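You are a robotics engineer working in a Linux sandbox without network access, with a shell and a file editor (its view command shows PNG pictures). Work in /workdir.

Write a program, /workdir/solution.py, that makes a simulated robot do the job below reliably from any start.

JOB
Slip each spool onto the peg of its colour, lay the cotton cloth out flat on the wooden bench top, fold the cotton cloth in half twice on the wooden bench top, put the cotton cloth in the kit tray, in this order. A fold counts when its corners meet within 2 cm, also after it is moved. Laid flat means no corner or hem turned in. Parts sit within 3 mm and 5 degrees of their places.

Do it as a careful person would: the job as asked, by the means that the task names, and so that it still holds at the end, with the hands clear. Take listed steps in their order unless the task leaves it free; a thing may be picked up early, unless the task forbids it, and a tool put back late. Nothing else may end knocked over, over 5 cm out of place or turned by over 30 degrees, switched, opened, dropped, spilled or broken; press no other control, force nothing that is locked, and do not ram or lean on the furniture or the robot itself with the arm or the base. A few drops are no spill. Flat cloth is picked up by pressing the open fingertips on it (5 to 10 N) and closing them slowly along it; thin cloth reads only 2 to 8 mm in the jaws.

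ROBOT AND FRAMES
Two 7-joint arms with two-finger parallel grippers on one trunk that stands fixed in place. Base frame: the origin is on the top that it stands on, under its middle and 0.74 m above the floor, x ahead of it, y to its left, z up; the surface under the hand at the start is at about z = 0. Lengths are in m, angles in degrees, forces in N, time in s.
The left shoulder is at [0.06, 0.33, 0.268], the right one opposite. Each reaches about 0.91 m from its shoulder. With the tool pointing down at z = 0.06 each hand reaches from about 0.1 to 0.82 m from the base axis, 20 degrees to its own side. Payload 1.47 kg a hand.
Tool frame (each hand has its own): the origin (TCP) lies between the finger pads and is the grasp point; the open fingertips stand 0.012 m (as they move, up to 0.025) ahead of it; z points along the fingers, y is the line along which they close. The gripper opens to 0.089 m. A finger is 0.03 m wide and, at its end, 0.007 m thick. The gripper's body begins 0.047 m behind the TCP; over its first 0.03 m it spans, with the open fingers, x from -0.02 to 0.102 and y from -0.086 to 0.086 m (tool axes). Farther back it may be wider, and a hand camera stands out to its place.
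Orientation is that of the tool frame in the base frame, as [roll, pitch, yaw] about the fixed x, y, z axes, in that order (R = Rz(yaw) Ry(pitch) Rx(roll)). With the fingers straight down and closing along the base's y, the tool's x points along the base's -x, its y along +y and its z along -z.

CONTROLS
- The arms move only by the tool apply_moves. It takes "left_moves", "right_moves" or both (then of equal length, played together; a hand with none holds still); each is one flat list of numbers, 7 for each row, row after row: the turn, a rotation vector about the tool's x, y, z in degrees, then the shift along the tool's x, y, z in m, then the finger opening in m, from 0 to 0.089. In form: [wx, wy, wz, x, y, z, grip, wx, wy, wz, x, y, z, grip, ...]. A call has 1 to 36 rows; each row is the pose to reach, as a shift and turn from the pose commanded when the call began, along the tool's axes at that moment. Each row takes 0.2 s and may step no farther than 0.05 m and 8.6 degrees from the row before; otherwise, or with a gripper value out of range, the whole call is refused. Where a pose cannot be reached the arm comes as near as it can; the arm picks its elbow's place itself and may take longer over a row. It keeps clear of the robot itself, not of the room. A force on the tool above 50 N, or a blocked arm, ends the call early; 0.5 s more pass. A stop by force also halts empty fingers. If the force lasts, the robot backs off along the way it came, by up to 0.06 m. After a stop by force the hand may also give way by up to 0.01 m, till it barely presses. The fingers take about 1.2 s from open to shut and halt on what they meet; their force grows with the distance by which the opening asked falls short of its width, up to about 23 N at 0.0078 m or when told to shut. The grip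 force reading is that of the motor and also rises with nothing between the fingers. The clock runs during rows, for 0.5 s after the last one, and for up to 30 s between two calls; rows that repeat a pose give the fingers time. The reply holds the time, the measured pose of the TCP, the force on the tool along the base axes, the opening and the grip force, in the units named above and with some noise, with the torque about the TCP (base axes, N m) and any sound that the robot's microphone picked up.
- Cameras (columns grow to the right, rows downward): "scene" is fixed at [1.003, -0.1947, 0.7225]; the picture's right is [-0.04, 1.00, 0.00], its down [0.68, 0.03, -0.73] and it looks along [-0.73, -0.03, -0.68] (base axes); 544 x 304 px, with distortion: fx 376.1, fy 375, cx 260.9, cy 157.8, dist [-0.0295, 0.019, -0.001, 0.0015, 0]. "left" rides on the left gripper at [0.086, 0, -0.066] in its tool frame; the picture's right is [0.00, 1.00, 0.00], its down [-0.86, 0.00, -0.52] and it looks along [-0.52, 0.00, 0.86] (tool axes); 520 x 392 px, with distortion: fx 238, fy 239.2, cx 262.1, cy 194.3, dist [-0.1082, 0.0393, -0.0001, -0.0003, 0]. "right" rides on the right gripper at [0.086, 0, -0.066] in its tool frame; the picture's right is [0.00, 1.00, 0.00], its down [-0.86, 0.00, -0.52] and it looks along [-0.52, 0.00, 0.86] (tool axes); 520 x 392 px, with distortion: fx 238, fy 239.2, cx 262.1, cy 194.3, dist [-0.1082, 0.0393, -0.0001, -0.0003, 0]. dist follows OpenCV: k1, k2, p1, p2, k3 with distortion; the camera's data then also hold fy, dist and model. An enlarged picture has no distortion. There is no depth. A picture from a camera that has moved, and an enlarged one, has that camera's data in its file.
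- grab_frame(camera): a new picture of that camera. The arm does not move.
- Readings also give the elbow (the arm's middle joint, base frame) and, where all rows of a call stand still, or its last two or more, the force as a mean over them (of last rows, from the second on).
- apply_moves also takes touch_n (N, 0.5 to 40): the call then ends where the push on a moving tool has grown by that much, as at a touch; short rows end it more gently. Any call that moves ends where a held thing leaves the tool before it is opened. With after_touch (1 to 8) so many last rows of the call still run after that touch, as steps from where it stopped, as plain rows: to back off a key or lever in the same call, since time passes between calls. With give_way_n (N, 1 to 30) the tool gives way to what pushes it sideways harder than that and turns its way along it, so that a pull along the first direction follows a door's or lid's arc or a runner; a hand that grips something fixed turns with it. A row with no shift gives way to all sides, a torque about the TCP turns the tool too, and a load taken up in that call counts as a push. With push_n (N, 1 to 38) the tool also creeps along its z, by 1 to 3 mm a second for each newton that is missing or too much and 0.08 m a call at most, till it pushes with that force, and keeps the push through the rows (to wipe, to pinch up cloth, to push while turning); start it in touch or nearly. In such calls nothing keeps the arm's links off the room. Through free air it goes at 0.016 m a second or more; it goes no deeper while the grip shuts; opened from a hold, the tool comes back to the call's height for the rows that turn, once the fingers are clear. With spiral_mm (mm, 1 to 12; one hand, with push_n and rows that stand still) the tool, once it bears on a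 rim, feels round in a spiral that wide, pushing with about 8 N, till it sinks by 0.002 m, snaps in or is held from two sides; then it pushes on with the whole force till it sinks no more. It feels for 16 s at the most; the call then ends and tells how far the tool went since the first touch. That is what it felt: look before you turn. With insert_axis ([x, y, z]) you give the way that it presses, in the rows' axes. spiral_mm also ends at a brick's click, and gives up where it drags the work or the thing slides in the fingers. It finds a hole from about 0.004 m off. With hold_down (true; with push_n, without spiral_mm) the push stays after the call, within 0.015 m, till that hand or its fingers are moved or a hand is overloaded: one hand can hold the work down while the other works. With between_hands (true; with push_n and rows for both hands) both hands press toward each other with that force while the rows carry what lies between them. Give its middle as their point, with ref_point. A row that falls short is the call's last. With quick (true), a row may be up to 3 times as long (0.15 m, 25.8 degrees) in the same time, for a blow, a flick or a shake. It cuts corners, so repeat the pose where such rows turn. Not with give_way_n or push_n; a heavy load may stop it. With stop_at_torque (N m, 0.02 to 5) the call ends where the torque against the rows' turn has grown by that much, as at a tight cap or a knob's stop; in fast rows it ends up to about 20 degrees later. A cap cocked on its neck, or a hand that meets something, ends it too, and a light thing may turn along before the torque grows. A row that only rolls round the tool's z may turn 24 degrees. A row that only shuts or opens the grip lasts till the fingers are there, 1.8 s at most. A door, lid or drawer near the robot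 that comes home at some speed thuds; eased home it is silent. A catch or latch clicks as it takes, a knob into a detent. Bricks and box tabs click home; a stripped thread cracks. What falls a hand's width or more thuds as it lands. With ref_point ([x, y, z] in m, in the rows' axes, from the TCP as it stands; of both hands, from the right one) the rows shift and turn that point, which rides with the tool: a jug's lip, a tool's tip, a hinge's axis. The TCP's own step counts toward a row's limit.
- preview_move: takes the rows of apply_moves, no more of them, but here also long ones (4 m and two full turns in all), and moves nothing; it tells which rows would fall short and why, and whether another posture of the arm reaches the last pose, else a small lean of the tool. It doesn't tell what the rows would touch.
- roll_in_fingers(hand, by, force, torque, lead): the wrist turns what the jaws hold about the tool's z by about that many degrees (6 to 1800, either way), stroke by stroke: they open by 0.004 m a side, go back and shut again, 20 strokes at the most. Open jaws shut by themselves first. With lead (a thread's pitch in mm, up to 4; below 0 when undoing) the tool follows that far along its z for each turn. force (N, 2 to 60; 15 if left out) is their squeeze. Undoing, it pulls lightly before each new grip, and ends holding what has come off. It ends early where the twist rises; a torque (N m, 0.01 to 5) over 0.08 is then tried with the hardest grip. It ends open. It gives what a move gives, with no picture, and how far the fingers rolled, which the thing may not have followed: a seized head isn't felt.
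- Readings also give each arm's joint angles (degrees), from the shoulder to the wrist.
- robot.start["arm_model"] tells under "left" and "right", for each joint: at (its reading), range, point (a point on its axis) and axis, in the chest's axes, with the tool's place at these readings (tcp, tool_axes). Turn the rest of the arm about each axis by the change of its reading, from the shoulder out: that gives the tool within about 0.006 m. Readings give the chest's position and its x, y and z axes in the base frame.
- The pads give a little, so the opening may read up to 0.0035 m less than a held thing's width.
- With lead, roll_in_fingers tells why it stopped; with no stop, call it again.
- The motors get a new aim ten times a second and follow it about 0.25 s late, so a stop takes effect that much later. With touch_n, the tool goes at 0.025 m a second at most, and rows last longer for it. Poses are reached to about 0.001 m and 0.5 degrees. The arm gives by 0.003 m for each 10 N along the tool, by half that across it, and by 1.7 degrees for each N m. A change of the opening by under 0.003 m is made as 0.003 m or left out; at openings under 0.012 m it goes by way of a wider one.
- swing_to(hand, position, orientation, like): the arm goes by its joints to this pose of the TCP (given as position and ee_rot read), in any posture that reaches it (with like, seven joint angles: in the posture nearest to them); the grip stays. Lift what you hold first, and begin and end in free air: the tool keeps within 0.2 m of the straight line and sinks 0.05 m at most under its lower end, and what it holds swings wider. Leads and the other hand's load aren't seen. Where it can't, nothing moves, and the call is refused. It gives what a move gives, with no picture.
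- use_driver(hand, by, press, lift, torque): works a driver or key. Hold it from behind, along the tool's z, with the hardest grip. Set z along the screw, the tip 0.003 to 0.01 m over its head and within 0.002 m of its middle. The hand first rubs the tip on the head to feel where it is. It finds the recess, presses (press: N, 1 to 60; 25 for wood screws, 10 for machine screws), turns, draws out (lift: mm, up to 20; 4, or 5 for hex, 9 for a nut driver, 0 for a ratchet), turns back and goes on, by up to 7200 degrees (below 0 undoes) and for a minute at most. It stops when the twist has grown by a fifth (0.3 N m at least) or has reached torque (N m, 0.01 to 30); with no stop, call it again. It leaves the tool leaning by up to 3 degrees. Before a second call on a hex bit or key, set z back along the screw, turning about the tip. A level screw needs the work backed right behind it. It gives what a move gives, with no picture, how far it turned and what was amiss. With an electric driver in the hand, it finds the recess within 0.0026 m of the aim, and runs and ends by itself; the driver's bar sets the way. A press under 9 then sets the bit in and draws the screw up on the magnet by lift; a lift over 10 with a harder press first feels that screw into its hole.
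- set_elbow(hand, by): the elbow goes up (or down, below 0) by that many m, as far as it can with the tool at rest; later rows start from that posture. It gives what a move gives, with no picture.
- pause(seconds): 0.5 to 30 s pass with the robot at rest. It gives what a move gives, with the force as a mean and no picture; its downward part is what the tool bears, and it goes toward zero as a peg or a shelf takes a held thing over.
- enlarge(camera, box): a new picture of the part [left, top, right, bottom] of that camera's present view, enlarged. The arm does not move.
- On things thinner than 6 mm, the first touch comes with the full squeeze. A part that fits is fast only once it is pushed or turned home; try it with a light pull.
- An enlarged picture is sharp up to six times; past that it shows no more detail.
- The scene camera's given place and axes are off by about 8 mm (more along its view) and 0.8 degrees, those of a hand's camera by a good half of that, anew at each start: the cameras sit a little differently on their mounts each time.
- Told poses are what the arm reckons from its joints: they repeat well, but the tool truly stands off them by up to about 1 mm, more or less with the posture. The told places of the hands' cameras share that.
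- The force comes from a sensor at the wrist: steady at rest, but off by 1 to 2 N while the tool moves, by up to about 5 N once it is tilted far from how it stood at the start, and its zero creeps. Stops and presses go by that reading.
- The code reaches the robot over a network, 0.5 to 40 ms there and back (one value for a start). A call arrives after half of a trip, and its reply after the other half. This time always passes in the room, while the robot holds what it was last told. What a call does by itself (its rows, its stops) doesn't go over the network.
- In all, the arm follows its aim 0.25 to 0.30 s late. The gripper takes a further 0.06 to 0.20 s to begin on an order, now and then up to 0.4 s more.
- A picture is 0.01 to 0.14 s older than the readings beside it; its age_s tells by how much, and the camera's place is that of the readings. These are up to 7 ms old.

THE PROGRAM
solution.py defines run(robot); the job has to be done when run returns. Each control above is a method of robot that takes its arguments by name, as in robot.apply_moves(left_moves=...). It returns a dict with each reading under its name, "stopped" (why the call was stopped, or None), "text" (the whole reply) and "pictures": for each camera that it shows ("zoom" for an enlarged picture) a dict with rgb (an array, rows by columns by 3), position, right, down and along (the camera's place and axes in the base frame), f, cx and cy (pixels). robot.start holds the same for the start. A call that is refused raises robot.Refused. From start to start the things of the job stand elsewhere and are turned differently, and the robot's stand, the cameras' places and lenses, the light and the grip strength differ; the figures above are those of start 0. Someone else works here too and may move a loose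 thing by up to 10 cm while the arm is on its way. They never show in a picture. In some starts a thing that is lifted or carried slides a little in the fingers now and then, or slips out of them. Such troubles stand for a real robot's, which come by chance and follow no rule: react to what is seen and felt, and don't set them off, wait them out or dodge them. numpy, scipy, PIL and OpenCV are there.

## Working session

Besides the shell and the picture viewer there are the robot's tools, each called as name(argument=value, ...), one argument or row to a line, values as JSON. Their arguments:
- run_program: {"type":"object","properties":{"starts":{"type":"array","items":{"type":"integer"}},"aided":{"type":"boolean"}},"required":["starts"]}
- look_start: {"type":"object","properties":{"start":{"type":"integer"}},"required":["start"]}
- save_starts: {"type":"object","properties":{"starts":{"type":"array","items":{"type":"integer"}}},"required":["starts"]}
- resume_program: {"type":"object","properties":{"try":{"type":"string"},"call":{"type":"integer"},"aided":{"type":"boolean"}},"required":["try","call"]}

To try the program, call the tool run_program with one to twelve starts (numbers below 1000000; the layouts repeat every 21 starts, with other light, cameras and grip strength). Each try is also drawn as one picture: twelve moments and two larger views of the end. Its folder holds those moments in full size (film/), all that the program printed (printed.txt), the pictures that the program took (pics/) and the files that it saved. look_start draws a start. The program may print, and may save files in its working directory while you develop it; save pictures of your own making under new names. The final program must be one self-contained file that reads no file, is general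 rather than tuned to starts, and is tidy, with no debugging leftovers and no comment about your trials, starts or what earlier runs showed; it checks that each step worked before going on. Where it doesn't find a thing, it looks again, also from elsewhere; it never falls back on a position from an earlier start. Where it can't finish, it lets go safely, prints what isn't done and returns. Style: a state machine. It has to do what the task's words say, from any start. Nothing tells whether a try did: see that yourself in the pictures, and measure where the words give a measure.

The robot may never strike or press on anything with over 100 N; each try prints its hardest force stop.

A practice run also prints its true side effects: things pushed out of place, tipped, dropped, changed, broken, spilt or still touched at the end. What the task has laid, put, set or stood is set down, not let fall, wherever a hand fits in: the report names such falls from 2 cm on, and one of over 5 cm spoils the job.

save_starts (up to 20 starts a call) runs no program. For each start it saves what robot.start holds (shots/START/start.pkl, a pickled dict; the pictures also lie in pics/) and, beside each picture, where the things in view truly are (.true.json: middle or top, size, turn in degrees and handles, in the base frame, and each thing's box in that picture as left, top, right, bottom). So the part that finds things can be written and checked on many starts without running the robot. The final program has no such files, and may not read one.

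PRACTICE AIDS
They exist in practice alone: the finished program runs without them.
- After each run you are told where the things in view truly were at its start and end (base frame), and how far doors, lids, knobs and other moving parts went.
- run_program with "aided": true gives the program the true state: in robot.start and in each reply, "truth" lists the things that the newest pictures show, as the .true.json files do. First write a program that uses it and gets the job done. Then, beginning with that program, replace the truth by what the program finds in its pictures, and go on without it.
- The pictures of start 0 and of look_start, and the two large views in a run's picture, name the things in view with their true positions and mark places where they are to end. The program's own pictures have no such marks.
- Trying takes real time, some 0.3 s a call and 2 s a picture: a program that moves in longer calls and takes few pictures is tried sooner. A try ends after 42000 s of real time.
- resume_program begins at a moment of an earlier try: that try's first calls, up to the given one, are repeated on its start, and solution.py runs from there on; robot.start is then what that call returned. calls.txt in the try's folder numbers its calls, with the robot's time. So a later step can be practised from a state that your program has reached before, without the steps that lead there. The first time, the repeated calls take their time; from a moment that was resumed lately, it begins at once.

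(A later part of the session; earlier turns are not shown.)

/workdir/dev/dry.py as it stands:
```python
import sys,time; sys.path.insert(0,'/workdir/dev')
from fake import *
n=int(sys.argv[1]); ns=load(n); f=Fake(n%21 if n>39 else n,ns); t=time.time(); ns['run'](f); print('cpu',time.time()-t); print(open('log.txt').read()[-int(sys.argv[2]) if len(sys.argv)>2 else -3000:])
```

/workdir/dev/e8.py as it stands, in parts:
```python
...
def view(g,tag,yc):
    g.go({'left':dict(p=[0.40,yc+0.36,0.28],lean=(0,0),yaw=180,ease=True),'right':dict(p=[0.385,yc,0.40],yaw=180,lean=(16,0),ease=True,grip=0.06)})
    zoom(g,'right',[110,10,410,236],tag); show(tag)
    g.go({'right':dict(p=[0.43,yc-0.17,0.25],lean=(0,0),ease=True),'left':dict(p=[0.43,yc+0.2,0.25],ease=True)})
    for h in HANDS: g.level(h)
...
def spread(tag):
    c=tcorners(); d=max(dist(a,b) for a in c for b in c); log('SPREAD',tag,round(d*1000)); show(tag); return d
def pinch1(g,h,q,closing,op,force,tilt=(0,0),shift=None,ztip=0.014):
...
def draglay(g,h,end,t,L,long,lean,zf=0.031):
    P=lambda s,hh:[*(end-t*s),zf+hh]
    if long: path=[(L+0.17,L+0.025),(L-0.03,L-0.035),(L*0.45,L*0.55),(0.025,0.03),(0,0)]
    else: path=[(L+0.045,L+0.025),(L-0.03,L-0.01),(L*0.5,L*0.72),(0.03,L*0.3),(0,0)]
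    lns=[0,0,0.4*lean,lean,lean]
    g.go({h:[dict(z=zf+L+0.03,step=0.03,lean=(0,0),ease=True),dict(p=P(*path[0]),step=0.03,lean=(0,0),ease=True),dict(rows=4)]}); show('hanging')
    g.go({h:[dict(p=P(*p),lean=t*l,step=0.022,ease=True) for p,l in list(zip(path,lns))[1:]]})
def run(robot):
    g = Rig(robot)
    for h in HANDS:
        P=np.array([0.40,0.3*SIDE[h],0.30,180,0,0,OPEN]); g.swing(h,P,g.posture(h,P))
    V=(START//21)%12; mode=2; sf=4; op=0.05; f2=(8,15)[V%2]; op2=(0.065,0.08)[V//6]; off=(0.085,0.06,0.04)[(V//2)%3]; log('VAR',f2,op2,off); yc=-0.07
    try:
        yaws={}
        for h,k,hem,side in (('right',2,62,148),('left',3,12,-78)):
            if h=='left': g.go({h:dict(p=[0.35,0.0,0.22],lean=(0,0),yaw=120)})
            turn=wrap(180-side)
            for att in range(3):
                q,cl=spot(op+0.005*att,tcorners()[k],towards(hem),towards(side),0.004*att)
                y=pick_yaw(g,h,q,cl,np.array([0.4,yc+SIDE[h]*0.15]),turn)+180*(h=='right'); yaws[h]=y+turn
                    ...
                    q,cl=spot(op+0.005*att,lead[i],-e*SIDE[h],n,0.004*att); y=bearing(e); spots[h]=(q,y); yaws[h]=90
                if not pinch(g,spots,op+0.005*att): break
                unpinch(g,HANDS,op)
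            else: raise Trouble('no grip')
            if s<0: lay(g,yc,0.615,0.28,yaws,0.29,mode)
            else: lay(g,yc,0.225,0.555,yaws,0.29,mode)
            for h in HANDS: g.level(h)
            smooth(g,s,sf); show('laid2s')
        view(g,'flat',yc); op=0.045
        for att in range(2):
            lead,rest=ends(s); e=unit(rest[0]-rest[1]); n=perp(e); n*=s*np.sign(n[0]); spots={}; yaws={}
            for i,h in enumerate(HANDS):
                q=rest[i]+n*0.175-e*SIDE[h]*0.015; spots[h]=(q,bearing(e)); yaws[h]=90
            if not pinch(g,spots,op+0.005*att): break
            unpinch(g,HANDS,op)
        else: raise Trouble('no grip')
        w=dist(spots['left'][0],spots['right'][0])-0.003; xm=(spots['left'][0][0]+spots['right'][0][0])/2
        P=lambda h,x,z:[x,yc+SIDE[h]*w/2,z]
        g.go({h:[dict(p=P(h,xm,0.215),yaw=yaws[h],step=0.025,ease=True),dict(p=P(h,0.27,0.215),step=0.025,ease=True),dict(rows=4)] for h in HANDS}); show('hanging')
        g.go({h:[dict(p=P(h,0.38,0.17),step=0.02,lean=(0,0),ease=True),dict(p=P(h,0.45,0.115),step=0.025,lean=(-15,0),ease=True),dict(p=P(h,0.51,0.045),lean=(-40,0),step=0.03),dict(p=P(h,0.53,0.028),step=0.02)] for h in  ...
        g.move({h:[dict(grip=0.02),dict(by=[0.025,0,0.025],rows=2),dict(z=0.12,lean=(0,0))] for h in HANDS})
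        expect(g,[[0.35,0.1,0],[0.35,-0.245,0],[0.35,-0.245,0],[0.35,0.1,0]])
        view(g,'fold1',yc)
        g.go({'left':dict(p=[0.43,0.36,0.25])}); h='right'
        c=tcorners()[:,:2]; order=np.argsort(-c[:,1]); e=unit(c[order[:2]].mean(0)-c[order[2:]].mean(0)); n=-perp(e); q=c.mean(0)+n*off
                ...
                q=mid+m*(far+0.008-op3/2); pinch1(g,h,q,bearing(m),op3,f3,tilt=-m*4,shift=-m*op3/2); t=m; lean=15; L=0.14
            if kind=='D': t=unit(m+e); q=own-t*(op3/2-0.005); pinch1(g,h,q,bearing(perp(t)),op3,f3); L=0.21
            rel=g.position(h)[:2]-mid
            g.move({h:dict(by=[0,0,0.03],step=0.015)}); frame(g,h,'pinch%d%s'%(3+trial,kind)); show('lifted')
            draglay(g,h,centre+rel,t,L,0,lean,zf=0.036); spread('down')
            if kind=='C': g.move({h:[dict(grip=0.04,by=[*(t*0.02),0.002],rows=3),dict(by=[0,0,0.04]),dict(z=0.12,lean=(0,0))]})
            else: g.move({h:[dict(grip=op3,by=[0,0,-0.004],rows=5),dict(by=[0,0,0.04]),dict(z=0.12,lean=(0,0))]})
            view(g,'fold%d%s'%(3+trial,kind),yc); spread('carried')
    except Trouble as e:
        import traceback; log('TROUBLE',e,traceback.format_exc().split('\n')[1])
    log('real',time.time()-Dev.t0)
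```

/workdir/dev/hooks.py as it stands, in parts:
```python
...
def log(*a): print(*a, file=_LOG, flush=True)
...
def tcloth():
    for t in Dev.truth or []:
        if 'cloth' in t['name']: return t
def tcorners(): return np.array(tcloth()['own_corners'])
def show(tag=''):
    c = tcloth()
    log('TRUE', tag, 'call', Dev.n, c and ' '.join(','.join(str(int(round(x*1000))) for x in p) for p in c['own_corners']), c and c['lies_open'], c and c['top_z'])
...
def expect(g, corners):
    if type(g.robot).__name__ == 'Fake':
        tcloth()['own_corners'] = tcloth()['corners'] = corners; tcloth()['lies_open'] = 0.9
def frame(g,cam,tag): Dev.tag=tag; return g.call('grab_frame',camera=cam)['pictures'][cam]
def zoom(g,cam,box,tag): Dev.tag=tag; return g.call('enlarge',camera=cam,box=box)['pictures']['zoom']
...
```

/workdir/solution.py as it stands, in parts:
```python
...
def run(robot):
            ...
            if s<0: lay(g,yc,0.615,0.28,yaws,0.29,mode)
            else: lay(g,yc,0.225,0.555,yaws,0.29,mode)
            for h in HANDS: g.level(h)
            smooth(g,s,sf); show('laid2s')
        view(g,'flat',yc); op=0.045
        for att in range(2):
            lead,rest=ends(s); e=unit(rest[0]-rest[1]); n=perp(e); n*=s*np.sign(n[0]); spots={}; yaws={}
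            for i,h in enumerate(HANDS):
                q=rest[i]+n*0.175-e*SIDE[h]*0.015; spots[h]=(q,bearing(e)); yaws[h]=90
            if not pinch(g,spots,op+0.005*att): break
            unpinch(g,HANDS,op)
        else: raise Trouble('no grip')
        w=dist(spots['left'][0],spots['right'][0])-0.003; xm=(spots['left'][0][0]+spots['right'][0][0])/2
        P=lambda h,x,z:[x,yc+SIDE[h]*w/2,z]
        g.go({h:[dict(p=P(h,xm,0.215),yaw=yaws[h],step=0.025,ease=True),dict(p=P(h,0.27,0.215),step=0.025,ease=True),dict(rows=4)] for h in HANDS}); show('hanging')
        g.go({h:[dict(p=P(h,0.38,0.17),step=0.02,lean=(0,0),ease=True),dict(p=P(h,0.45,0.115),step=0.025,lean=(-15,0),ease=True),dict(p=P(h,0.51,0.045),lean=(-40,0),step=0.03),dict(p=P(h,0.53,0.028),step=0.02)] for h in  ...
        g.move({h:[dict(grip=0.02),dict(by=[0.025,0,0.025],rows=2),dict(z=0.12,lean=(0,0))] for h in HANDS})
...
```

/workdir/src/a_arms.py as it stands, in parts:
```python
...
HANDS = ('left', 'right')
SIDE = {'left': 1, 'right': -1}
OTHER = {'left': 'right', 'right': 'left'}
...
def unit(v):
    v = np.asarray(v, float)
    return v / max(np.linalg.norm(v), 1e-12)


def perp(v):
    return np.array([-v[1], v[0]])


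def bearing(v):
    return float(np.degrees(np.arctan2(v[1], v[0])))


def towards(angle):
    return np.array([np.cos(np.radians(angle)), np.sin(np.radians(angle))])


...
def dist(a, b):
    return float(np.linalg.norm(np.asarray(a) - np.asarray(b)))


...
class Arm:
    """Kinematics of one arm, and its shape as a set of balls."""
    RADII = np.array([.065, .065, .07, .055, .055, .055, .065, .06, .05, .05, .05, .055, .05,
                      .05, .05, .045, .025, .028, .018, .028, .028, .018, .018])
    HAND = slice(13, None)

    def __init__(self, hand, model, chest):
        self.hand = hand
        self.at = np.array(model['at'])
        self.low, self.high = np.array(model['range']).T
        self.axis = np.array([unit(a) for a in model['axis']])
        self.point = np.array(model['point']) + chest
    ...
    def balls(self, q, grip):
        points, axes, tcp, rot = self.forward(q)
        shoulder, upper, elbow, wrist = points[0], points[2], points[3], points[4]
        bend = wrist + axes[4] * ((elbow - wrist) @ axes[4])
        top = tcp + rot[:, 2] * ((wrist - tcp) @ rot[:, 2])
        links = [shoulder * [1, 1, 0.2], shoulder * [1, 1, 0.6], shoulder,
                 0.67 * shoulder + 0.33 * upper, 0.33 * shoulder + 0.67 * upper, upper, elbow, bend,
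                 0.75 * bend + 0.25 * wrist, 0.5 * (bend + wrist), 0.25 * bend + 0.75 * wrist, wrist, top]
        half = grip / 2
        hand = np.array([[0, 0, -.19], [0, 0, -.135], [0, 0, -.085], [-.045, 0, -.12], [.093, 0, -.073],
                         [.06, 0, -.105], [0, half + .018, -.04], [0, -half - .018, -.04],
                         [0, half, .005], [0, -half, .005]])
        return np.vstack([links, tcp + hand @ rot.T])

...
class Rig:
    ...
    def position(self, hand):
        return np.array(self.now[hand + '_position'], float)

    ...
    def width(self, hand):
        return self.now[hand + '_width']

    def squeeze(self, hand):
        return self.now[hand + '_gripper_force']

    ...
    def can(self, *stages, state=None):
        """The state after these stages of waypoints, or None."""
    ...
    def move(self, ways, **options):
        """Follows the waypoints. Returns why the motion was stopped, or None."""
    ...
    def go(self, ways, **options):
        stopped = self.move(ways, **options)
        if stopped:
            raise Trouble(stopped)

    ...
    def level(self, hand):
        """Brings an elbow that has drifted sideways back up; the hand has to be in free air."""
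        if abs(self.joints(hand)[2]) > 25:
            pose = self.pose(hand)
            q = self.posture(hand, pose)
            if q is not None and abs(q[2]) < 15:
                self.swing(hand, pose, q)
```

View /workdir/dev/v.png

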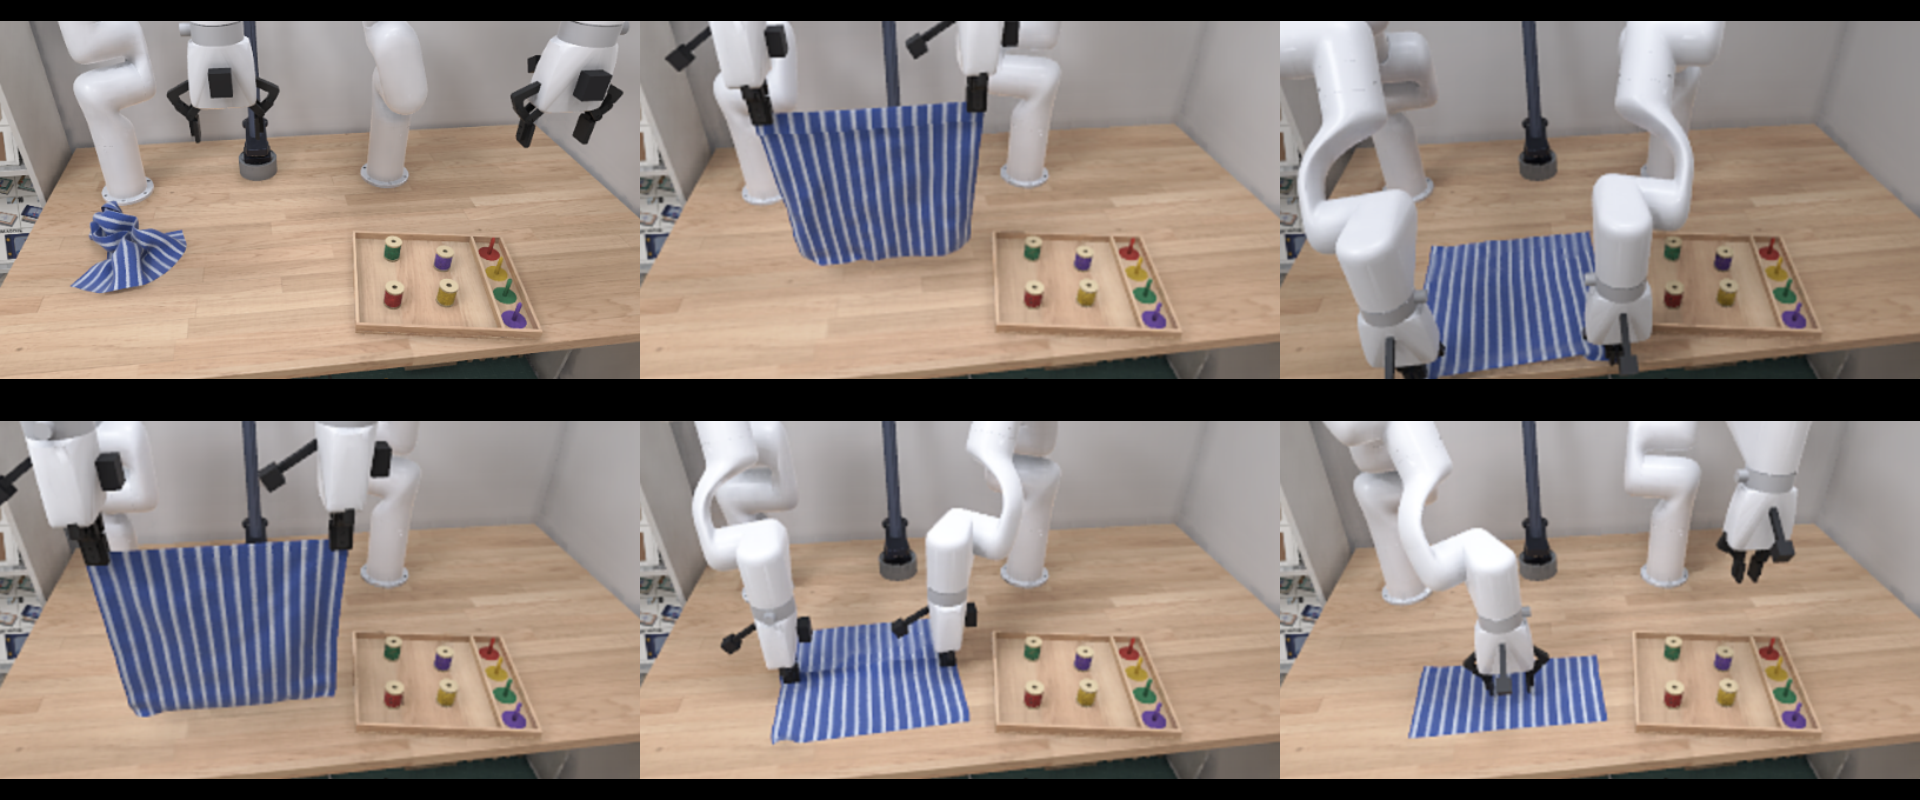

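```bash
cd /workdir; python3 - <<'E'
s=open('src/a_arms.py').read()
s=s.replace('''                      .05, .05, .045, .025, .028, .018, .028, .028, .018, .018])''','''                      .048, .028, .04, .04, .036, .036, .034, .025, .022, .028, .028, .018, .018])''')
s=s.replace('''        hand = np.array([[0, 0, -.19], [0, 0, -.135], [0, 0, -.085], [-.045, 0, -.12], [.093, 0, -.073],
                         [.06, 0, -.105], [0, half + .018, -.04], [0, -half - .018, -.04],
                         [0, half, .005], [0, -half, .005]])''','''        hand = np.array([[0, 0, -.19], [0, .04 * SIDE[self.hand], -.165], [0, .018, -.135], [0, -.018, -.135],
                         [0, .022, -.085], [0, -.022, -.085], [-.028, 0, -.11], [.093, 0, -.073], [.06, 0, -.1],
                         [0, half + .018, -.04], [0, -half - .018, -.04], [0, half, .005], [0, -half, .005]])''')
open('src/a_arms.py','w').write(s)
s=open('dev/e8.py').read()
a=s.index("        w=dist(spots['left'][0],spots['right'][0])-0.003"); b=s.index("    except Trouble as e:")
new='''        w=dist(spots['left'][0],spots['right'][0])-0.003; m0=(spots['left'][0]+spots['right'][0])/2; ph0=bearing(spots['left'][0]-spots['right'][0])
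        centre=np.array([0.42,-0.12]); ph=30; t=towards(ph+90)
        lay2(g,m0,ph0,centre+t*0.0875,ph,t,w,0.175,-40,flip={'left':180,'right':0},splay=0)
        g.move({h:[dict(grip=0.02),dict(by=[*(t*0.025),0.025],rows=2),dict(z=0.12,lean=(0,0))] for h in HANDS})
        d=towards(ph); expect(g,[[*(centre-t*0.0875+d*0.175*k),0] for k in (1,-1,-1,1)])
        view2(g,'fold1',centre)
        c=tcorners()[:,:2]; order=np.argsort(-c@d); e=unit(c[order[:2]].mean(0)-c[order[2:]].mean(0)); n=perp(e); m0=c.mean(0)+n*0.0855
        ph=bearing(n); w=0.171-2*ins
        pinch2(g,m0,ph,w,op2,f2,ztip=0.009)
        for h in HANDS: frame(g,h,'pinch2')
        t=towards(30)*(1,-1)[V%2]; lay2(g,m0,ph,centre+t*0.0875,120,t,w-0.002,0.175,-38,zf=0.031); spread('down')
        g.move({h:[dict(grip=0.025),dict(by=[*(t*0.025),0.025],rows=2),dict(z=0.12,lean=-SIDE[h]*towards(120)*5)] for h in HANDS})
        m=-t; expect(g,[[*(centre+towards(120)*0.0875*a+t*0.0875*b),0] for a,b in ((1,1),(1,-1),(-1,-1),(-1,1))])
        view2(g,'fold2',centre); spread('fold2')
        for trial in range(3):
            kind=('EFD','FED','DEF','EEF')[V//3][trial]; big=(V+trial)%3
            c=np.array(tcloth()['corners'])[:,:2]; mid=c.mean(0); dirs=[unit(c[(i+1)%4]-c[i]) for i in range(4)]
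            a=np.radians([bearing(d) for d in dirs]); th=np.degrees(np.angle(np.exp(4j*a).sum()))/4
            m=max((towards(th+90*i) for i in range(4)),key=lambda d:d@m); e=perp(m); own=tcorners()[:,:2].mean(0); e*=np.sign(e@towards(120))
            far=np.sort(c@m)[2:].mean()-mid@m; near=np.sort(c@m)[:2].mean()-mid@m; op3=(0.05,0.062,0.075)[big]; f3=10
            wide=np.sort(c@e)[2:].mean()-np.sort(c@e)[:2].mean()
            log('CARRY',kind,op3,'m',round(bearing(m)),'len',round(far-near,3),round(wide,3))
            if kind=='D':
                h='right'; op3+=0.013
                t=unit(m+e*np.sign((own-mid)@e)); q=own-t*(op3/2-0.012); pinch1(g,h,q,bearing(perp(t)),op3,f3)
                rel=g.position(h)[:2]-mid
                g.move({h:dict(by=[0,0,0.03],step=0.015)}); frame(g,h,'pinch%d%s'%(3+trial,kind)); show('lifted')
                draglay(g,h,centre+rel,t,0.215,0,0,zf=0.034); spread('down')
                g.move({h:[dict(grip=0.06,by=[0,0,-0.002],rows=4),dict(by=[0,0,0.04]),dict(z=0.12,lean=(0,0))]})
            else:
                t=m if kind=='E' else -m; edge=far if kind=='E' else -near; w=min(wide,0.175)-0.034
                m0=mid+t*(edge+0.008-op3/2); pinch2(g,m0,bearing(e),w,op3,f3,tilt=-t*4,shift=-t*op3/2)
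                g.move({h:dict(by=[0,0,0.02],step=0.015) for h in HANDS}); frame(g,'right','pinch%d%s'%(3+trial,kind)); show('lifted')
                m0=(g.position('left')+g.position('right'))[:2]/2; t=towards(30)*np.sign(t@towards(30)); L=0.175-op3/2-0.01
                lay2(g,m0,bearing(e),centre+t*(L-0.0875),120,t,w,L,15,zf=0.034); spread('down')
                g.move({h:[dict(grip=0.04,by=[*(t*0.02),0.002],rows=3),dict(by=[0,0,0.04]),dict(z=0.12,lean=-SIDE[h]*towards(120)*5)] for h in HANDS})
            view2(g,'fold%d%s'%(3+trial,kind),centre); spread('carried')
'''
s=s[:a]+new+s[b:]
s=s.replace("f2=(8,15)[V%2]; op2=(0.065,0.08)[V//6]; off=(0.085,0.06,0.04)[(V//2)%3]; log('VAR',f2,op2,off)","f2=10; op2=(0.05,0.062,0.075)[(V//2)%3]; ins=(0.013,0.02)[V//6]; log('VAR',op2,ins)")
s=s.replace("view(g,'flat',yc); op=0.045","show('flat'); op=0.045\n        for h in HANDS: g.level(h)")
s=s.replace("def run(robot):",'''def duo(mid,phi,span,z,lean=(0,0),splay=4,flip={'left':0,'right':0},key='p',**kw):
    d=towards(phi)
    return {h:dict({key:[*(mid+SIDE[h]*d*span/2),z]},yaw=phi+180*(h=='left')+flip[h],lean=np.array(lean)-SIDE[h]*splay*d,**kw) for h in HANDS}
def chain(*steps): return {h:[s[h] for s in steps] for h in HANDS}
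def pinch2(g,mid,phi,span,op,force,tilt=(0,0),shift=None,ztip=0.014):
    g.go(duo(mid,phi,span+0.2,0.2,grip=op,ease=True))
    for h in HANDS: g.level(h)
    g.go(chain(duo(mid,phi,span,0.10,grip=op),duo(mid,phi,span,ztip+0.015,tilt,key='tip'),duo(mid,phi,span,ztip,tilt,key='tip')))
    if shift is None: g.move({h:[dict(rows=5+int(force/6)),dict(grip=0.0)] for h in HANDS},push_n=force)
    else: g.move({h:[dict(rows=5+int(force/6)),dict(grip=0.0,by=[*shift,0],rows=int(op/0.012)),dict(rows=2)] for h in HANDS},push_n=force)
    for _ in range(2):
        if max(g.width(h) for h in HANDS)>0.018: log('RECLOSE'); g.move({h:[dict(rows=2,grip=g.width(h)*(g.width(h)>0.018)),dict(grip=0.0)] for h in HANDS},push_n=force)
    g.move({h:dict(by=[0,0,0.012+force*0.0003],grip=0.0,rows=2) for h in HANDS})
    for h in HANDS: log('PINCH1',op,force,'w',g.width(h),g.squeeze(h))
def lay2(g,m0,ph0,end,ph,t,span,L,lean,zf=0.028,**kw):
    start=end-t*(L+0.06); top=zf+L+0.015; n=1+int(abs(ph-ph0)/15)
    g.go(chain(duo(m0,ph0,span,top,step=0.025,ease=True,**kw),*[duo(m0+(start-m0)*k/n,ph0+(ph-ph0)*k/n,span,top,step=0.025,ease=True,**kw) for k in range(1,n+1)],{h:dict(rows=4) for h in HANDS})); show('hanging')
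    path=[(L-0.035,L-0.03,0),(L*0.45,L*0.5,0.4),(0.02,0.02,1),(0,0,1)]
    g.go(chain(*[duo(end-t*s,ph,span,zf+hh,t*lean*k,step=0.022,ease=k<0.3,**kw) for s,hh,k in path]))
def view2(g,tag,c):
    for h in ('left','right'):
        away=dict(by=[*(unit(g.position(h)-g.position(OTHER[h]))[:2]*0.08),0.06],lean=(0,0),ease=True)
        if g.can({h:away}): g.go({h:away})
    g.go({'left':dict(p=[0.40,c[1]+0.40,0.28],lean=(0,0),yaw=180,ease=True),'right':dict(p=[0.385,c[1],0.36],yaw=180,lean=(16,0),ease=True,grip=0.06)})
    zoom(g,'right',[110,10,410,236],tag); show(tag)
    g.go({'right':dict(p=[0.43,c[1]-0.17,0.25],lean=(0,0),ease=True)})
    for h in HANDS: g.level(h)
def run(robot):''')
open('dev/e9.py','w').write(s)
E
cat src/a_arms.py dev/hooks.py dev/e9.py > solution.py; for s in 20 41 83 146 167 251; do python3 dev/dry.py $s 100000 | grep -E "TROUBLE|WHY|real|Error|line" ; done; python3 dev/dry.py 20 5500 | cut -c1-150
```

```text
WHY ('IK', 'right', [0.287, -0.201, 0.127], [0.02, -0.22, -0.97], [-1.0, -24.0, 28.0, 150.0, 6.0, 68.0, 170.0])
TROUBLE no safe path   File "/workdir/solution.py", line 524, in run
real 0.9194850921630859
WHY ('IK', 'right', [0.287, -0.201, 0.127], [0.02, -0.22, -0.97], [-1.0, -24.0, 28.0, 150.0, 6.0, 68.0, 170.0])
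TROUBLE no safe path   File "/workdir/solution.py", line 524, in run
real 1.0773208141326904
WHY ('IK', 'right', [0.287, -0.201, 0.127], [0.02, -0.22, -0.97], [-1.0, -24.0, 28.0, 150.0, 6.0, 68.0, 170.0])
TROUBLE no safe path   File "/workdir/solution.py", line 524, in run
real 1.069521427154541
WHY ('IK', 'right', [0.287, -0.201, 0.127], [0.02, -0.22, -0.97], [-1.0, -24.0, 28.0, 150.0, 6.0, 68.0, 170.0])
TROUBLE no safe path   File "/workdir/solution.py", line 524, in run
real 1.048919677734375
WHY ('IK', 'right', [0.287, -0.201, 0.127], [0.02, -0.22, -0.97], [-1.0, -24.0, 28.0, 150.0, 6.0, 68.0, 170.0])
TROUBLE no safe path   File "/workdir/solution.py", line 524, in run
real 0.75193190574646
WHY ('IK', 'right', [0.287, -0.201, 0.127], [0.02, -0.22, -0.97], [-1.0, -24.0, 28.0, 150.0, 6.0, 68.0, 170.0])
TROUBLE no safe path   File "/workdir/solution.py", line 524, in run
real 0.6968338489532471
cpu 1.086353063583374
144, 20, 48, -71]  
  [25] t=66.9 r p=[0.294, -0.2585, 0.028] o=[90, -22, 0] F=[0.0, 0.0, 0.0] w=0.002 gf=22 j=[-5, -1, 19, 156, 7, 47, 97]  
TRUE down call 25 250,100,0 250,-245,0 580,-245,0 580,100,0 0.9 0.084
  [26] t=69.4 l p=[0.42, 0.1185, 0.2] o=[90, 0, 0] F=[0.0, 0.0, 0.0] w=0.02 gf=0 j=[48, -8, -17, 130, -3, 58, -57]  
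  [26] t=69.4 r p=[0.42, -0.2585, 0.2] o=[90, 0, 0] F=[0.0, 0.0, 0.0] w=0.02 gf=0 j=[-7, -19, 18, 140, 7, 58, 96]  
smooth {'left': [-0.032, 0.008], 'right': [-0.032, -0.008]}
  [27] t=72.7 l p=[0.263, 0.084, 0.0315] o=[-180, 0, 0] F=[0.0, 0.0, 0.0] w=0.006 gf=0 j=[46, -3, 4, 160, 1, 23, 50]  
  [27] t=72.7 r p=[0.2675, -0.2266, 0.0341] o=[180, -11, -6] F=[0.0, 0.0, 0.0] w=0.006 gf=0 j=[14, -12, 14, 166, 4, 38, 24]  
  [28] t=75.0 l p=[0.231, 0.092, 0.0315] o=[180, 0, 0] F=[0.0, 0.0, 0.0] w=0.006 gf=0 j=[49, -7, 6, 165, 2, 22, 53] push_n=4 
  [28] t=75.0 r p=[0.2355, -0.2346, 0.0341] o=[180, -11, -6] F=[0.0, 0.0, 0.0] w=0.006 gf=0 j=[17, -20, 14, 172, 8, 39, 23] push_n=4 
  [29] t=77.1 l p=[0.42, 0.092, 0.2] o=[180, 0, 0] F=[0.0, 0.0, 0.0] w=0.006 gf=0 j=[40, -5, -7, 128, -1, 58, 34]  
  [29] t=77.1 r p=[0.42, -0.2346, 0.2] o=[180, 0, 0] F=[0.0, 0.0, 0.0] w=0.006 gf=0 j=[9, -17, 5, 139, 2, 58, 13]  
TRUE laid2s call 29 250,100,0 250,-245,0 580,-245,0 580,100,0 0.9 0.084
  [30] t=80.6 l p=[0.55, 0.086, 0.031] o=[90, 0, 0] F=[0.0, 0.0, 0.0] w=0.05 gf=0 j=[30, 31, -3, 110, 3, 39, -65]  
  [30] t=80.6 r p=[0.55, -0.231, 0.031] o=[90, 0, 0] F=[0.0, 0.0, 0.0] w=0.05 gf=0 j=[7, 24, 4, 122, -3, 35, 104]  
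  [31] t=82.3 l p=[0.55, 0.086, 0.031] o=[90, 0, 0] F=[0.0, 0.0, 0.0] w=0.002 gf=22 j=[30, 31, -3, 110, 3, 39, -65] push_n=7 
  [31] t=82.3 r p=[0.55, -0.231, 0.031] o=[90, 0, 0] F=[0.0, 0.0, 0.0] w=0.002 gf=22 j=[7, 24, 4, 122, -3, 35, 104] push_n=7 
  [32] t=83.2 l p=[0.55, 0.086, 0.0451] o=[90, 0, 0] F=[0.0, 0.0, 0.0] w=0.002 gf=22 j=[30, 29, -4, 110, 3, 41, -65]  
  [32] t=83.2 r p=[0.55, -0.231, 0.0451] o=[90, 0, 0] F=[0.0, 0.0, 0.0] w=0.002 gf=22 j=[7, 22, 5, 122, -3, 37, 103]  
PINCH lr 0.05 7 w0 [0.002, 0.002] [22, 22] w [0.002, 0.002] [22, 22]
  [33] t=85.5 l p=[0.4, 0.075, 0.375] o=[90, 0, 0] F=[0.0, 0.0, 0.0] w=0.002 gf=22 j=[37, -10, 0, 103, 0, 86, -53]  
  [33] t=85.5 r p=[0.4, -0.215, 0.375] o=[90, 0, 0] F=[0.0, 0.0, 0.0] w=0.002 gf=22 j=[9, -23, 8, 115, 3, 88, 106]  
  [34] t=86.4 l p=[0.4, 0.165, 0.375] o=[90, 0, 0] F=[0.0, 0.0, 0.0] w=0.002 gf=22 j=[33, -19, -6, 112, -2, 87, -62] touch_n=1.2 
span 0.379996668508217
TRUE taut call 34 250,100,0 250,-245,0 580,-245,0 580,100,0 0.9 0.084
  [35] t=93.3 l p=[0.541, 0.1185, 0.028] o=[90, 22, 0] F=[0.0, 0.0, 0.0] w=0.002 gf=22 j=[32, 23, -11, 131, -38, 7, -30]  
  [35] t=93.3 r p=[0.541, -0.2585, 0.028] o=[90, 22, 0] F=[0.0, 0.0, 0.0] w=0.002 gf=22 j=[13, 19, -9, 141, -33, -2, 128]  
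TRUE down call 35 250,100,0 250,-245,0 580,-245,0 580,100,0 0.9 0.084
  [36] t=95.8 l p=[0.42, 0.1185, 0.2] o=[90, 0, 0] F=[0.0, 0.0, 0.0] w=0.02 gf=0 j=[14, -8, 16, 130, 3, 58, -62]  
  [36] t=95.8 r p=[0.42, -0.2585, 0.2] o=[90, 0, 0] F=[0.0, 0.0, 0.0] w=0.02 gf=0 j=[-11, -19, 21, 140, 8, 58, 94]  
smooth {'left': [0.032, 0.008], 'right': [0.032, -0.008]}
  [37] t=99.1 l p=[0.567, 0.084, 0.0315] o=[180, 0, 0] F=[0.0, 0.0, 0.0] w=0.006 gf=0 j=[20, 33, 7, 106, -6, 41, 30]  
  [37] t=99.1 r p=[0.567, -0.229, 0.0315] o=[180, 0, 0] F=[0.0, 0.0, 0.0] w=0.006 gf=0 j=[-8, 28, 20, 117, -15, 37, 22]  
  [38] t=101.4 l p=[0.599, 0.092, 0.0315] o=[180, 0, 0] F=[0.0, 0.0, 0.0] w=0.006 gf=0 j=[18, 37, 6, 99, -6, 44, 27] push_n=4 
  [38] t=101.4 r p=[0.599, -0.237, 0.0315] o=[180, 0, 0] F=[0.0, 0.0, 0.0] w=0.006 gf=0 j=[-8, 32, 19, 110, -16, 41, 20] push_n=4 
  [39] t=103.5 l p=[0.42, 0.092, 0.2] o=[180, 0, 0] F=[0.0, 0.0, 0.0] w=0.006 gf=0 j=[21, -5, 12, 128, 1, 58, 32]  
  [39] t=103.5 r p=[0.42, -0.237, 0.2] o=[180, 0, 0] F=[0.0, 0.0, 0.0] w=0.006 gf=0 j=[-13, -19, 26, 139, 10, 58, 7]  
TRUE laid2s call 39 250,100,0 250,-245,0 580,-245,0 580,100,0 0.9 0.084
TRUE flat call 39 250,100,0 250,-245,0 580,-245,0 580,100,0 0.9 0.084
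  [40] t=107.0 r p=[0.42, -0.237, 0.2] o=[180, 0, 0] F=[0.0, 0.0, 0.0] w=0.006 gf=0 j=[14, -17, 0, 139, 0, 58, 14]  
  [41] t=110.5 l p=[0.425, 0.085, 0.031] o=[90, 0, 0] F=[0.0, 0.0, 0.0] w=0.045 gf=0 j=[23, 15, 11, 135, -6, 30, -52]  
  [41] t=110.5 r p=[0.425, -0.23, 0.031] o=[90, 0, 0] F=[0.0, 0.0, 0.0] w=0.045 gf=0 j=[5, 6, 10, 148, -2, 26, 107]  
  [42] t=112.2 l p=[0.425, 0.085, 0.031] o=[90, 0, 0] F=[0.0, 0.0, 0.0] w=0.002 gf=22 j=[23, 15, 11, 135, -6, 30, -52] push_n=7 
  [42] t=112.2 r p=[0.425, -0.23, 0.031] o=[90, 0, 0] F=[0.0, 0.0, 0.0] w=0.002 gf=22 j=[5, 6, 10, 148, -2, 26, 107] push_n=7 
  [43] t=113.1 l p=[0.425, 0.085, 0.0451] o=[90, 0, 0] F=[0.0, 0.0, 0.0] w=0.002 gf=22 j=[22, 13, 11, 135, -5, 32, -53]  
  [43] t=113.1 r p=[0.425, -0.23, 0.0451] o=[90, 0, 0] F=[0.0, 0.0, 0.0] w=0.002 gf=22 j=[5, 4, 10, 148, -1, 28, 106]  
PINCH lr 0.045 7 w0 [0.002, 0.002] [22, 22] w [0.002, 0.002] [22, 22]
  [44] t=118.8 l p=[0.6289, -0.1697, 0.218] o=[30, 14, -12] F=[0.0, 0.0, 0.0] w=0.002 gf=22 j=[33, 51, 18, 50, -16, 62, -103]  
  [44] t=118.8 r p=[0.3587, -0.3257, 0.218] o=[30, -6, 0] F=[0.0, 0.0, 0.0] w=0.002 gf=22 j=[-10, -29, 10, 144, 5, 70, 146]  
TRUE hanging call 44 250,100,0 250,-245,0 580,-245,0 580,100,0 0.9 0.084
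WHY ('IK', 'right', [0.287, -0.201, 0.127], [0.02, -0.22, -0.97], [-1.0, -24.0, 28.0, 150.0, 6.0, 68.0, 170.0])
TROUBLE no safe path   File "/workdir/solution.py", line 524, in run
real 1.0892109870910645
```

```bash
cd /workdir; python3 - <<'E'
s=open('dev/e9.py').read()
s=s.replace("q=rest[i]+n*0.175-e*SIDE[h]*0.015; spots[h]=(q,bearing(e)); yaws[h]=90","q=rest[i]+n*0.175-e*SIDE[h]*0.015; spots[h]=(q,bearing(e)+180); yaws[h]=90")
s=s.replace("flip={'left':180,'right':0},splay=0","flip={'left':0,'right':180},splay=0").replace("centre=np.array([0.42,-0.12])","centre=np.array([0.395,-0.09])")
open('dev/e9.py','w').write(s)
E
cat src/a_arms.py dev/hooks.py dev/e9.py > solution.py; for s in 20 41 83 146 167 251; do python3 dev/dry.py $s 100000 | grep -E "TROUBLE|WHY|real|Error|line" ; done; python3 dev/dry.py 20 1500 | cut -c1-150
```

```text
WHY ('gap', np.float64(-0.007), 'arms', np.float64(-0.007), [20, 19], 'wall', [np.float64(0.165), np.float64(0.123)], [[0.3, -0.06, 0.22], [0.37, -0.19, 0.22]])
TROUBLE no safe path   File "/workdir/solution.py", line 532, in run
real 1.3797600269317627
WHY ('IK', 'left', [0.378, -0.017, 0.147], [0.15, 0.01, -0.99], [46.0, 2.0, -3.0, 124.0, 2.0, 50.0, 162.0])
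TROUBLE no safe path   File "/workdir/solution.py", line 532, in run
real 1.3293578624725342
WHY ('IK', 'left', [0.378, -0.017, 0.147], [0.15, 0.01, -0.99], [46.0, 2.0, -3.0, 124.0, 2.0, 50.0, 162.0])
TROUBLE no safe path   File "/workdir/solution.py", line 532, in run
real 1.271543264389038
WHY ('gap', np.float64(-0.01), 'arms', np.float64(-0.01), [20, 19], 'wall', [np.float64(0.165), np.float64(0.122)], [[0.31, -0.07, 0.22], [0.37, -0.18, 0.22]])
TROUBLE no safe path   File "/workdir/solution.py", line 532, in run
real 1.412665843963623
WHY ('IK', 'left', [0.382, -0.023, 0.147], [0.15, 0.01, -0.99], [46.0, 4.0, -3.0, 123.0, 2.0, 50.0, 163.0])
TROUBLE no safe path   File "/workdir/solution.py", line 532, in run
real 1.3564238548278809
WHY ('IK', 'left', [0.382, -0.023, 0.147], [0.15, 0.01, -0.99], [46.0, 4.0, -3.0, 123.0, 2.0, 50.0, 163.0])
TROUBLE no safe path   File "/workdir/solution.py", line 532, in run
real 1.350531816482544
cpu 1.1120340824127197
80, 0, 0] F=[0.0, 0.0, 0.0] w=0.06 gf=0 j=[11, -19, 0, 132, 0, 66, 11]  
  [53] t=137.6 l p=[0.3098, 0.0577, 0.2] o=[-60, -6, 5] F=[0.0, 0.0, 0.0] w=0.05 gf=0 j=[-38, -46, 70, 129, 40, 83, 132]  
  [53] t=137.6 r p=[0.4823, -0.2411, 0.2] o=[120, -2, 3] F=[0.0, 0.0, 0.0] w=0.05 gf=0 j=[6, -4, 5, 126, 5, 59, 68]  
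  [54] t=141.1 l p=[0.3098, 0.0577, 0.2] o=[-60, -6, 5] F=[0.0, 0.0, 0.0] w=0.05 gf=0 j=[47, -11, -1, 132, 1, 67, 167]  
  [55] t=143.0 l p=[0.359, -0.0276, 0.0327] o=[-60, 2, -3] F=[0.0, 0.0, 0.0] w=0.05 gf=0 j=[49, 17, 1, 133, 1, 26, 169]  
  [55] t=143.0 r p=[0.4331, -0.1559, 0.0327] o=[120, -2, 3] F=[0.0, 0.0, 0.0] w=0.05 gf=0 j=[12, 11, 11, 141, 4, 29, 80]  
  [56] t=144.9 l p=[0.359, -0.0276, 0.0327] o=[-60, 2, -3] F=[0.0, 0.0, 0.0] w=0.002 gf=22 j=[49, 17, 1, 133, 1, 26, 169] push_n=10 
  [56] t=144.9 r p=[0.4331, -0.1559, 0.0327] o=[120, -2, 3] F=[0.0, 0.0, 0.0] w=0.002 gf=22 j=[12, 11, 11, 141, 4, 29, 80] push_n=10 
  [57] t=145.8 l p=[0.359, -0.0276, 0.0477] o=[-60, 2, -3] F=[0.0, 0.0, 0.0] w=0.002 gf=22 j=[49, 15, 1, 133, 1, 28, 169]  
  [57] t=145.8 r p=[0.433, -0.1559, 0.0477] o=[120, -2, 3] F=[0.0, 0.0, 0.0] w=0.002 gf=22 j=[12, 9, 11, 141, 4, 31, 80]  
PINCH1 0.05 10 w 0.002 22
PINCH1 0.05 10 w 0.002 22
WHY ('gap', np.float64(-0.007), 'arms', np.float64(-0.007), [20, 19], 'wall', [np.float64(0.165), np.float64(0.123)], [[0.3, -0.06, 0.22], [0.37, -0.1
TROUBLE no safe path   File "/workdir/solution.py", line 532, in run
real 1.1146061420440674
```

```bash
cd /workdir; sed -i 's/ph=30; t=towards/ph=12; t=towards/; s/towards(30)/towards(12)/g; s/towards(120)/towards(102)/g; s/,120,t,/,102,t,/g; s/np.array(\[0.395,-0.09\])/np.array([0.405,-0.08])/' dev/e9.py
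cat src/a_arms.py dev/hooks.py dev/e9.py > solution.py; for s in 20 41 83 146 167 251; do python3 dev/dry.py $s 100000 | grep -E "TROUBLE|WHY|real|Error|line" ; done; python3 dev/dry.py 20 700 | cut -c1-150
```

```text
real 1.792768955230713
WHY ('IK', 'left', [0.359, -0.017, 0.092], [0.42, 0.02, -0.91], [48.0, 4.0, 2.0, 136.0, -22.0, 32.0, 170.0])
TROUBLE no safe path   File "/workdir/solution.py", line 532, in run
real 0.8034875392913818
WHY ('IK', 'left', [0.359, -0.017, 0.092], [0.42, 0.02, -0.91], [48.0, 4.0, 2.0, 136.0, -22.0, 32.0, 170.0])
TROUBLE no safe path   File "/workdir/solution.py", line 532, in run
real 0.8821117877960205
real 1.4028246402740479
WHY ('IK', 'left', [0.36, -0.024, 0.092], [0.42, 0.02, -0.91], [49.0, 5.0, 1.0, 135.0, -22.0, 32.0, 170.0])
TROUBLE no safe path   File "/workdir/solution.py", line 532, in run
real 1.1095924377441406
WHY ('IK', 'left', [0.36, -0.024, 0.092], [0.42, 0.02, -0.91], [49.0, 5.0, 1.0, 135.0, -22.0, 32.0, 170.0])
TROUBLE no safe path   File "/workdir/solution.py", line 532, in run
real 0.8053674697875977
cpu 1.3851985931396484
30, -24, 124, -12, 84, 1]  
  [109] t=246.6 r p=[0.4429, -0.1455, 0.18] o=[-168, 0, 0] F=[0.0, 0.0, 0.0] w=0.06 gf=0 j=[35, -5, -9, 131, -1, 54, 14]  
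  [110] t=248.1 l p=[0.4, 0.32, 0.28] o=[180, 0, 0] F=[0.0, 0.0, 0.0] w=0.04 gf=0 j=[24, -29, -18, 134, -9, 74, 10]  
  [110] t=248.1 r p=[0.385, -0.08, 0.36] o=[-180, 16, 0] F=[0.0, 0.0, 0.0] w=0.06 gf=0 j=[38, -23, 4, 122, -10, 69, 45]  
TRUE fold5D call 111 472,24,0 301,-13,0 338,-184,0 509,-147,0 0.9 0.084
  [112] t=249.6 r p=[0.43, -0.25, 0.25] o=[-180, 0, 0] F=[0.0, 0.0, 0.0] w=0.06 gf=0 j=[31, -19, -17, 132, -6, 67, 17]  
SPREAD carried 247
TRUE carried call 112 472,24,0 301,-13,0 338,-184,0 509,-147,0 0.9 0.084
real 1.3871574401855469
```

```bash
cd /workdir; sed -i 's/t=towards(12)\*(1,-1)\[V%2\]; lay2(g,m0,ph,centre+t\*0.0875,102,t,w-0.002,0.175,-38,zf=0.031)/t=towards(12); lay2(g,m0,ph,centre+t*0.0875,102,t,w-0.002,0.175,(-38,-15)[V%2],zf=0.031)/' dev/e9.py
cat src/a_arms.py dev/hooks.py dev/e9.py > solution.py; for s in 20 41 83 104 146 167 230 251; do python3 dev/dry.py $s 100000 | grep -E "TROUBLE|WHY|real|Error|line" ; done
```

```text
real 1.3912558555603027
real 1.9454154968261719
real 2.157984733581543
real 1.518155813217163
real 2.196559190750122
real 2.183006763458252
real 1.6509060859680176
real 1.453669548034668
```

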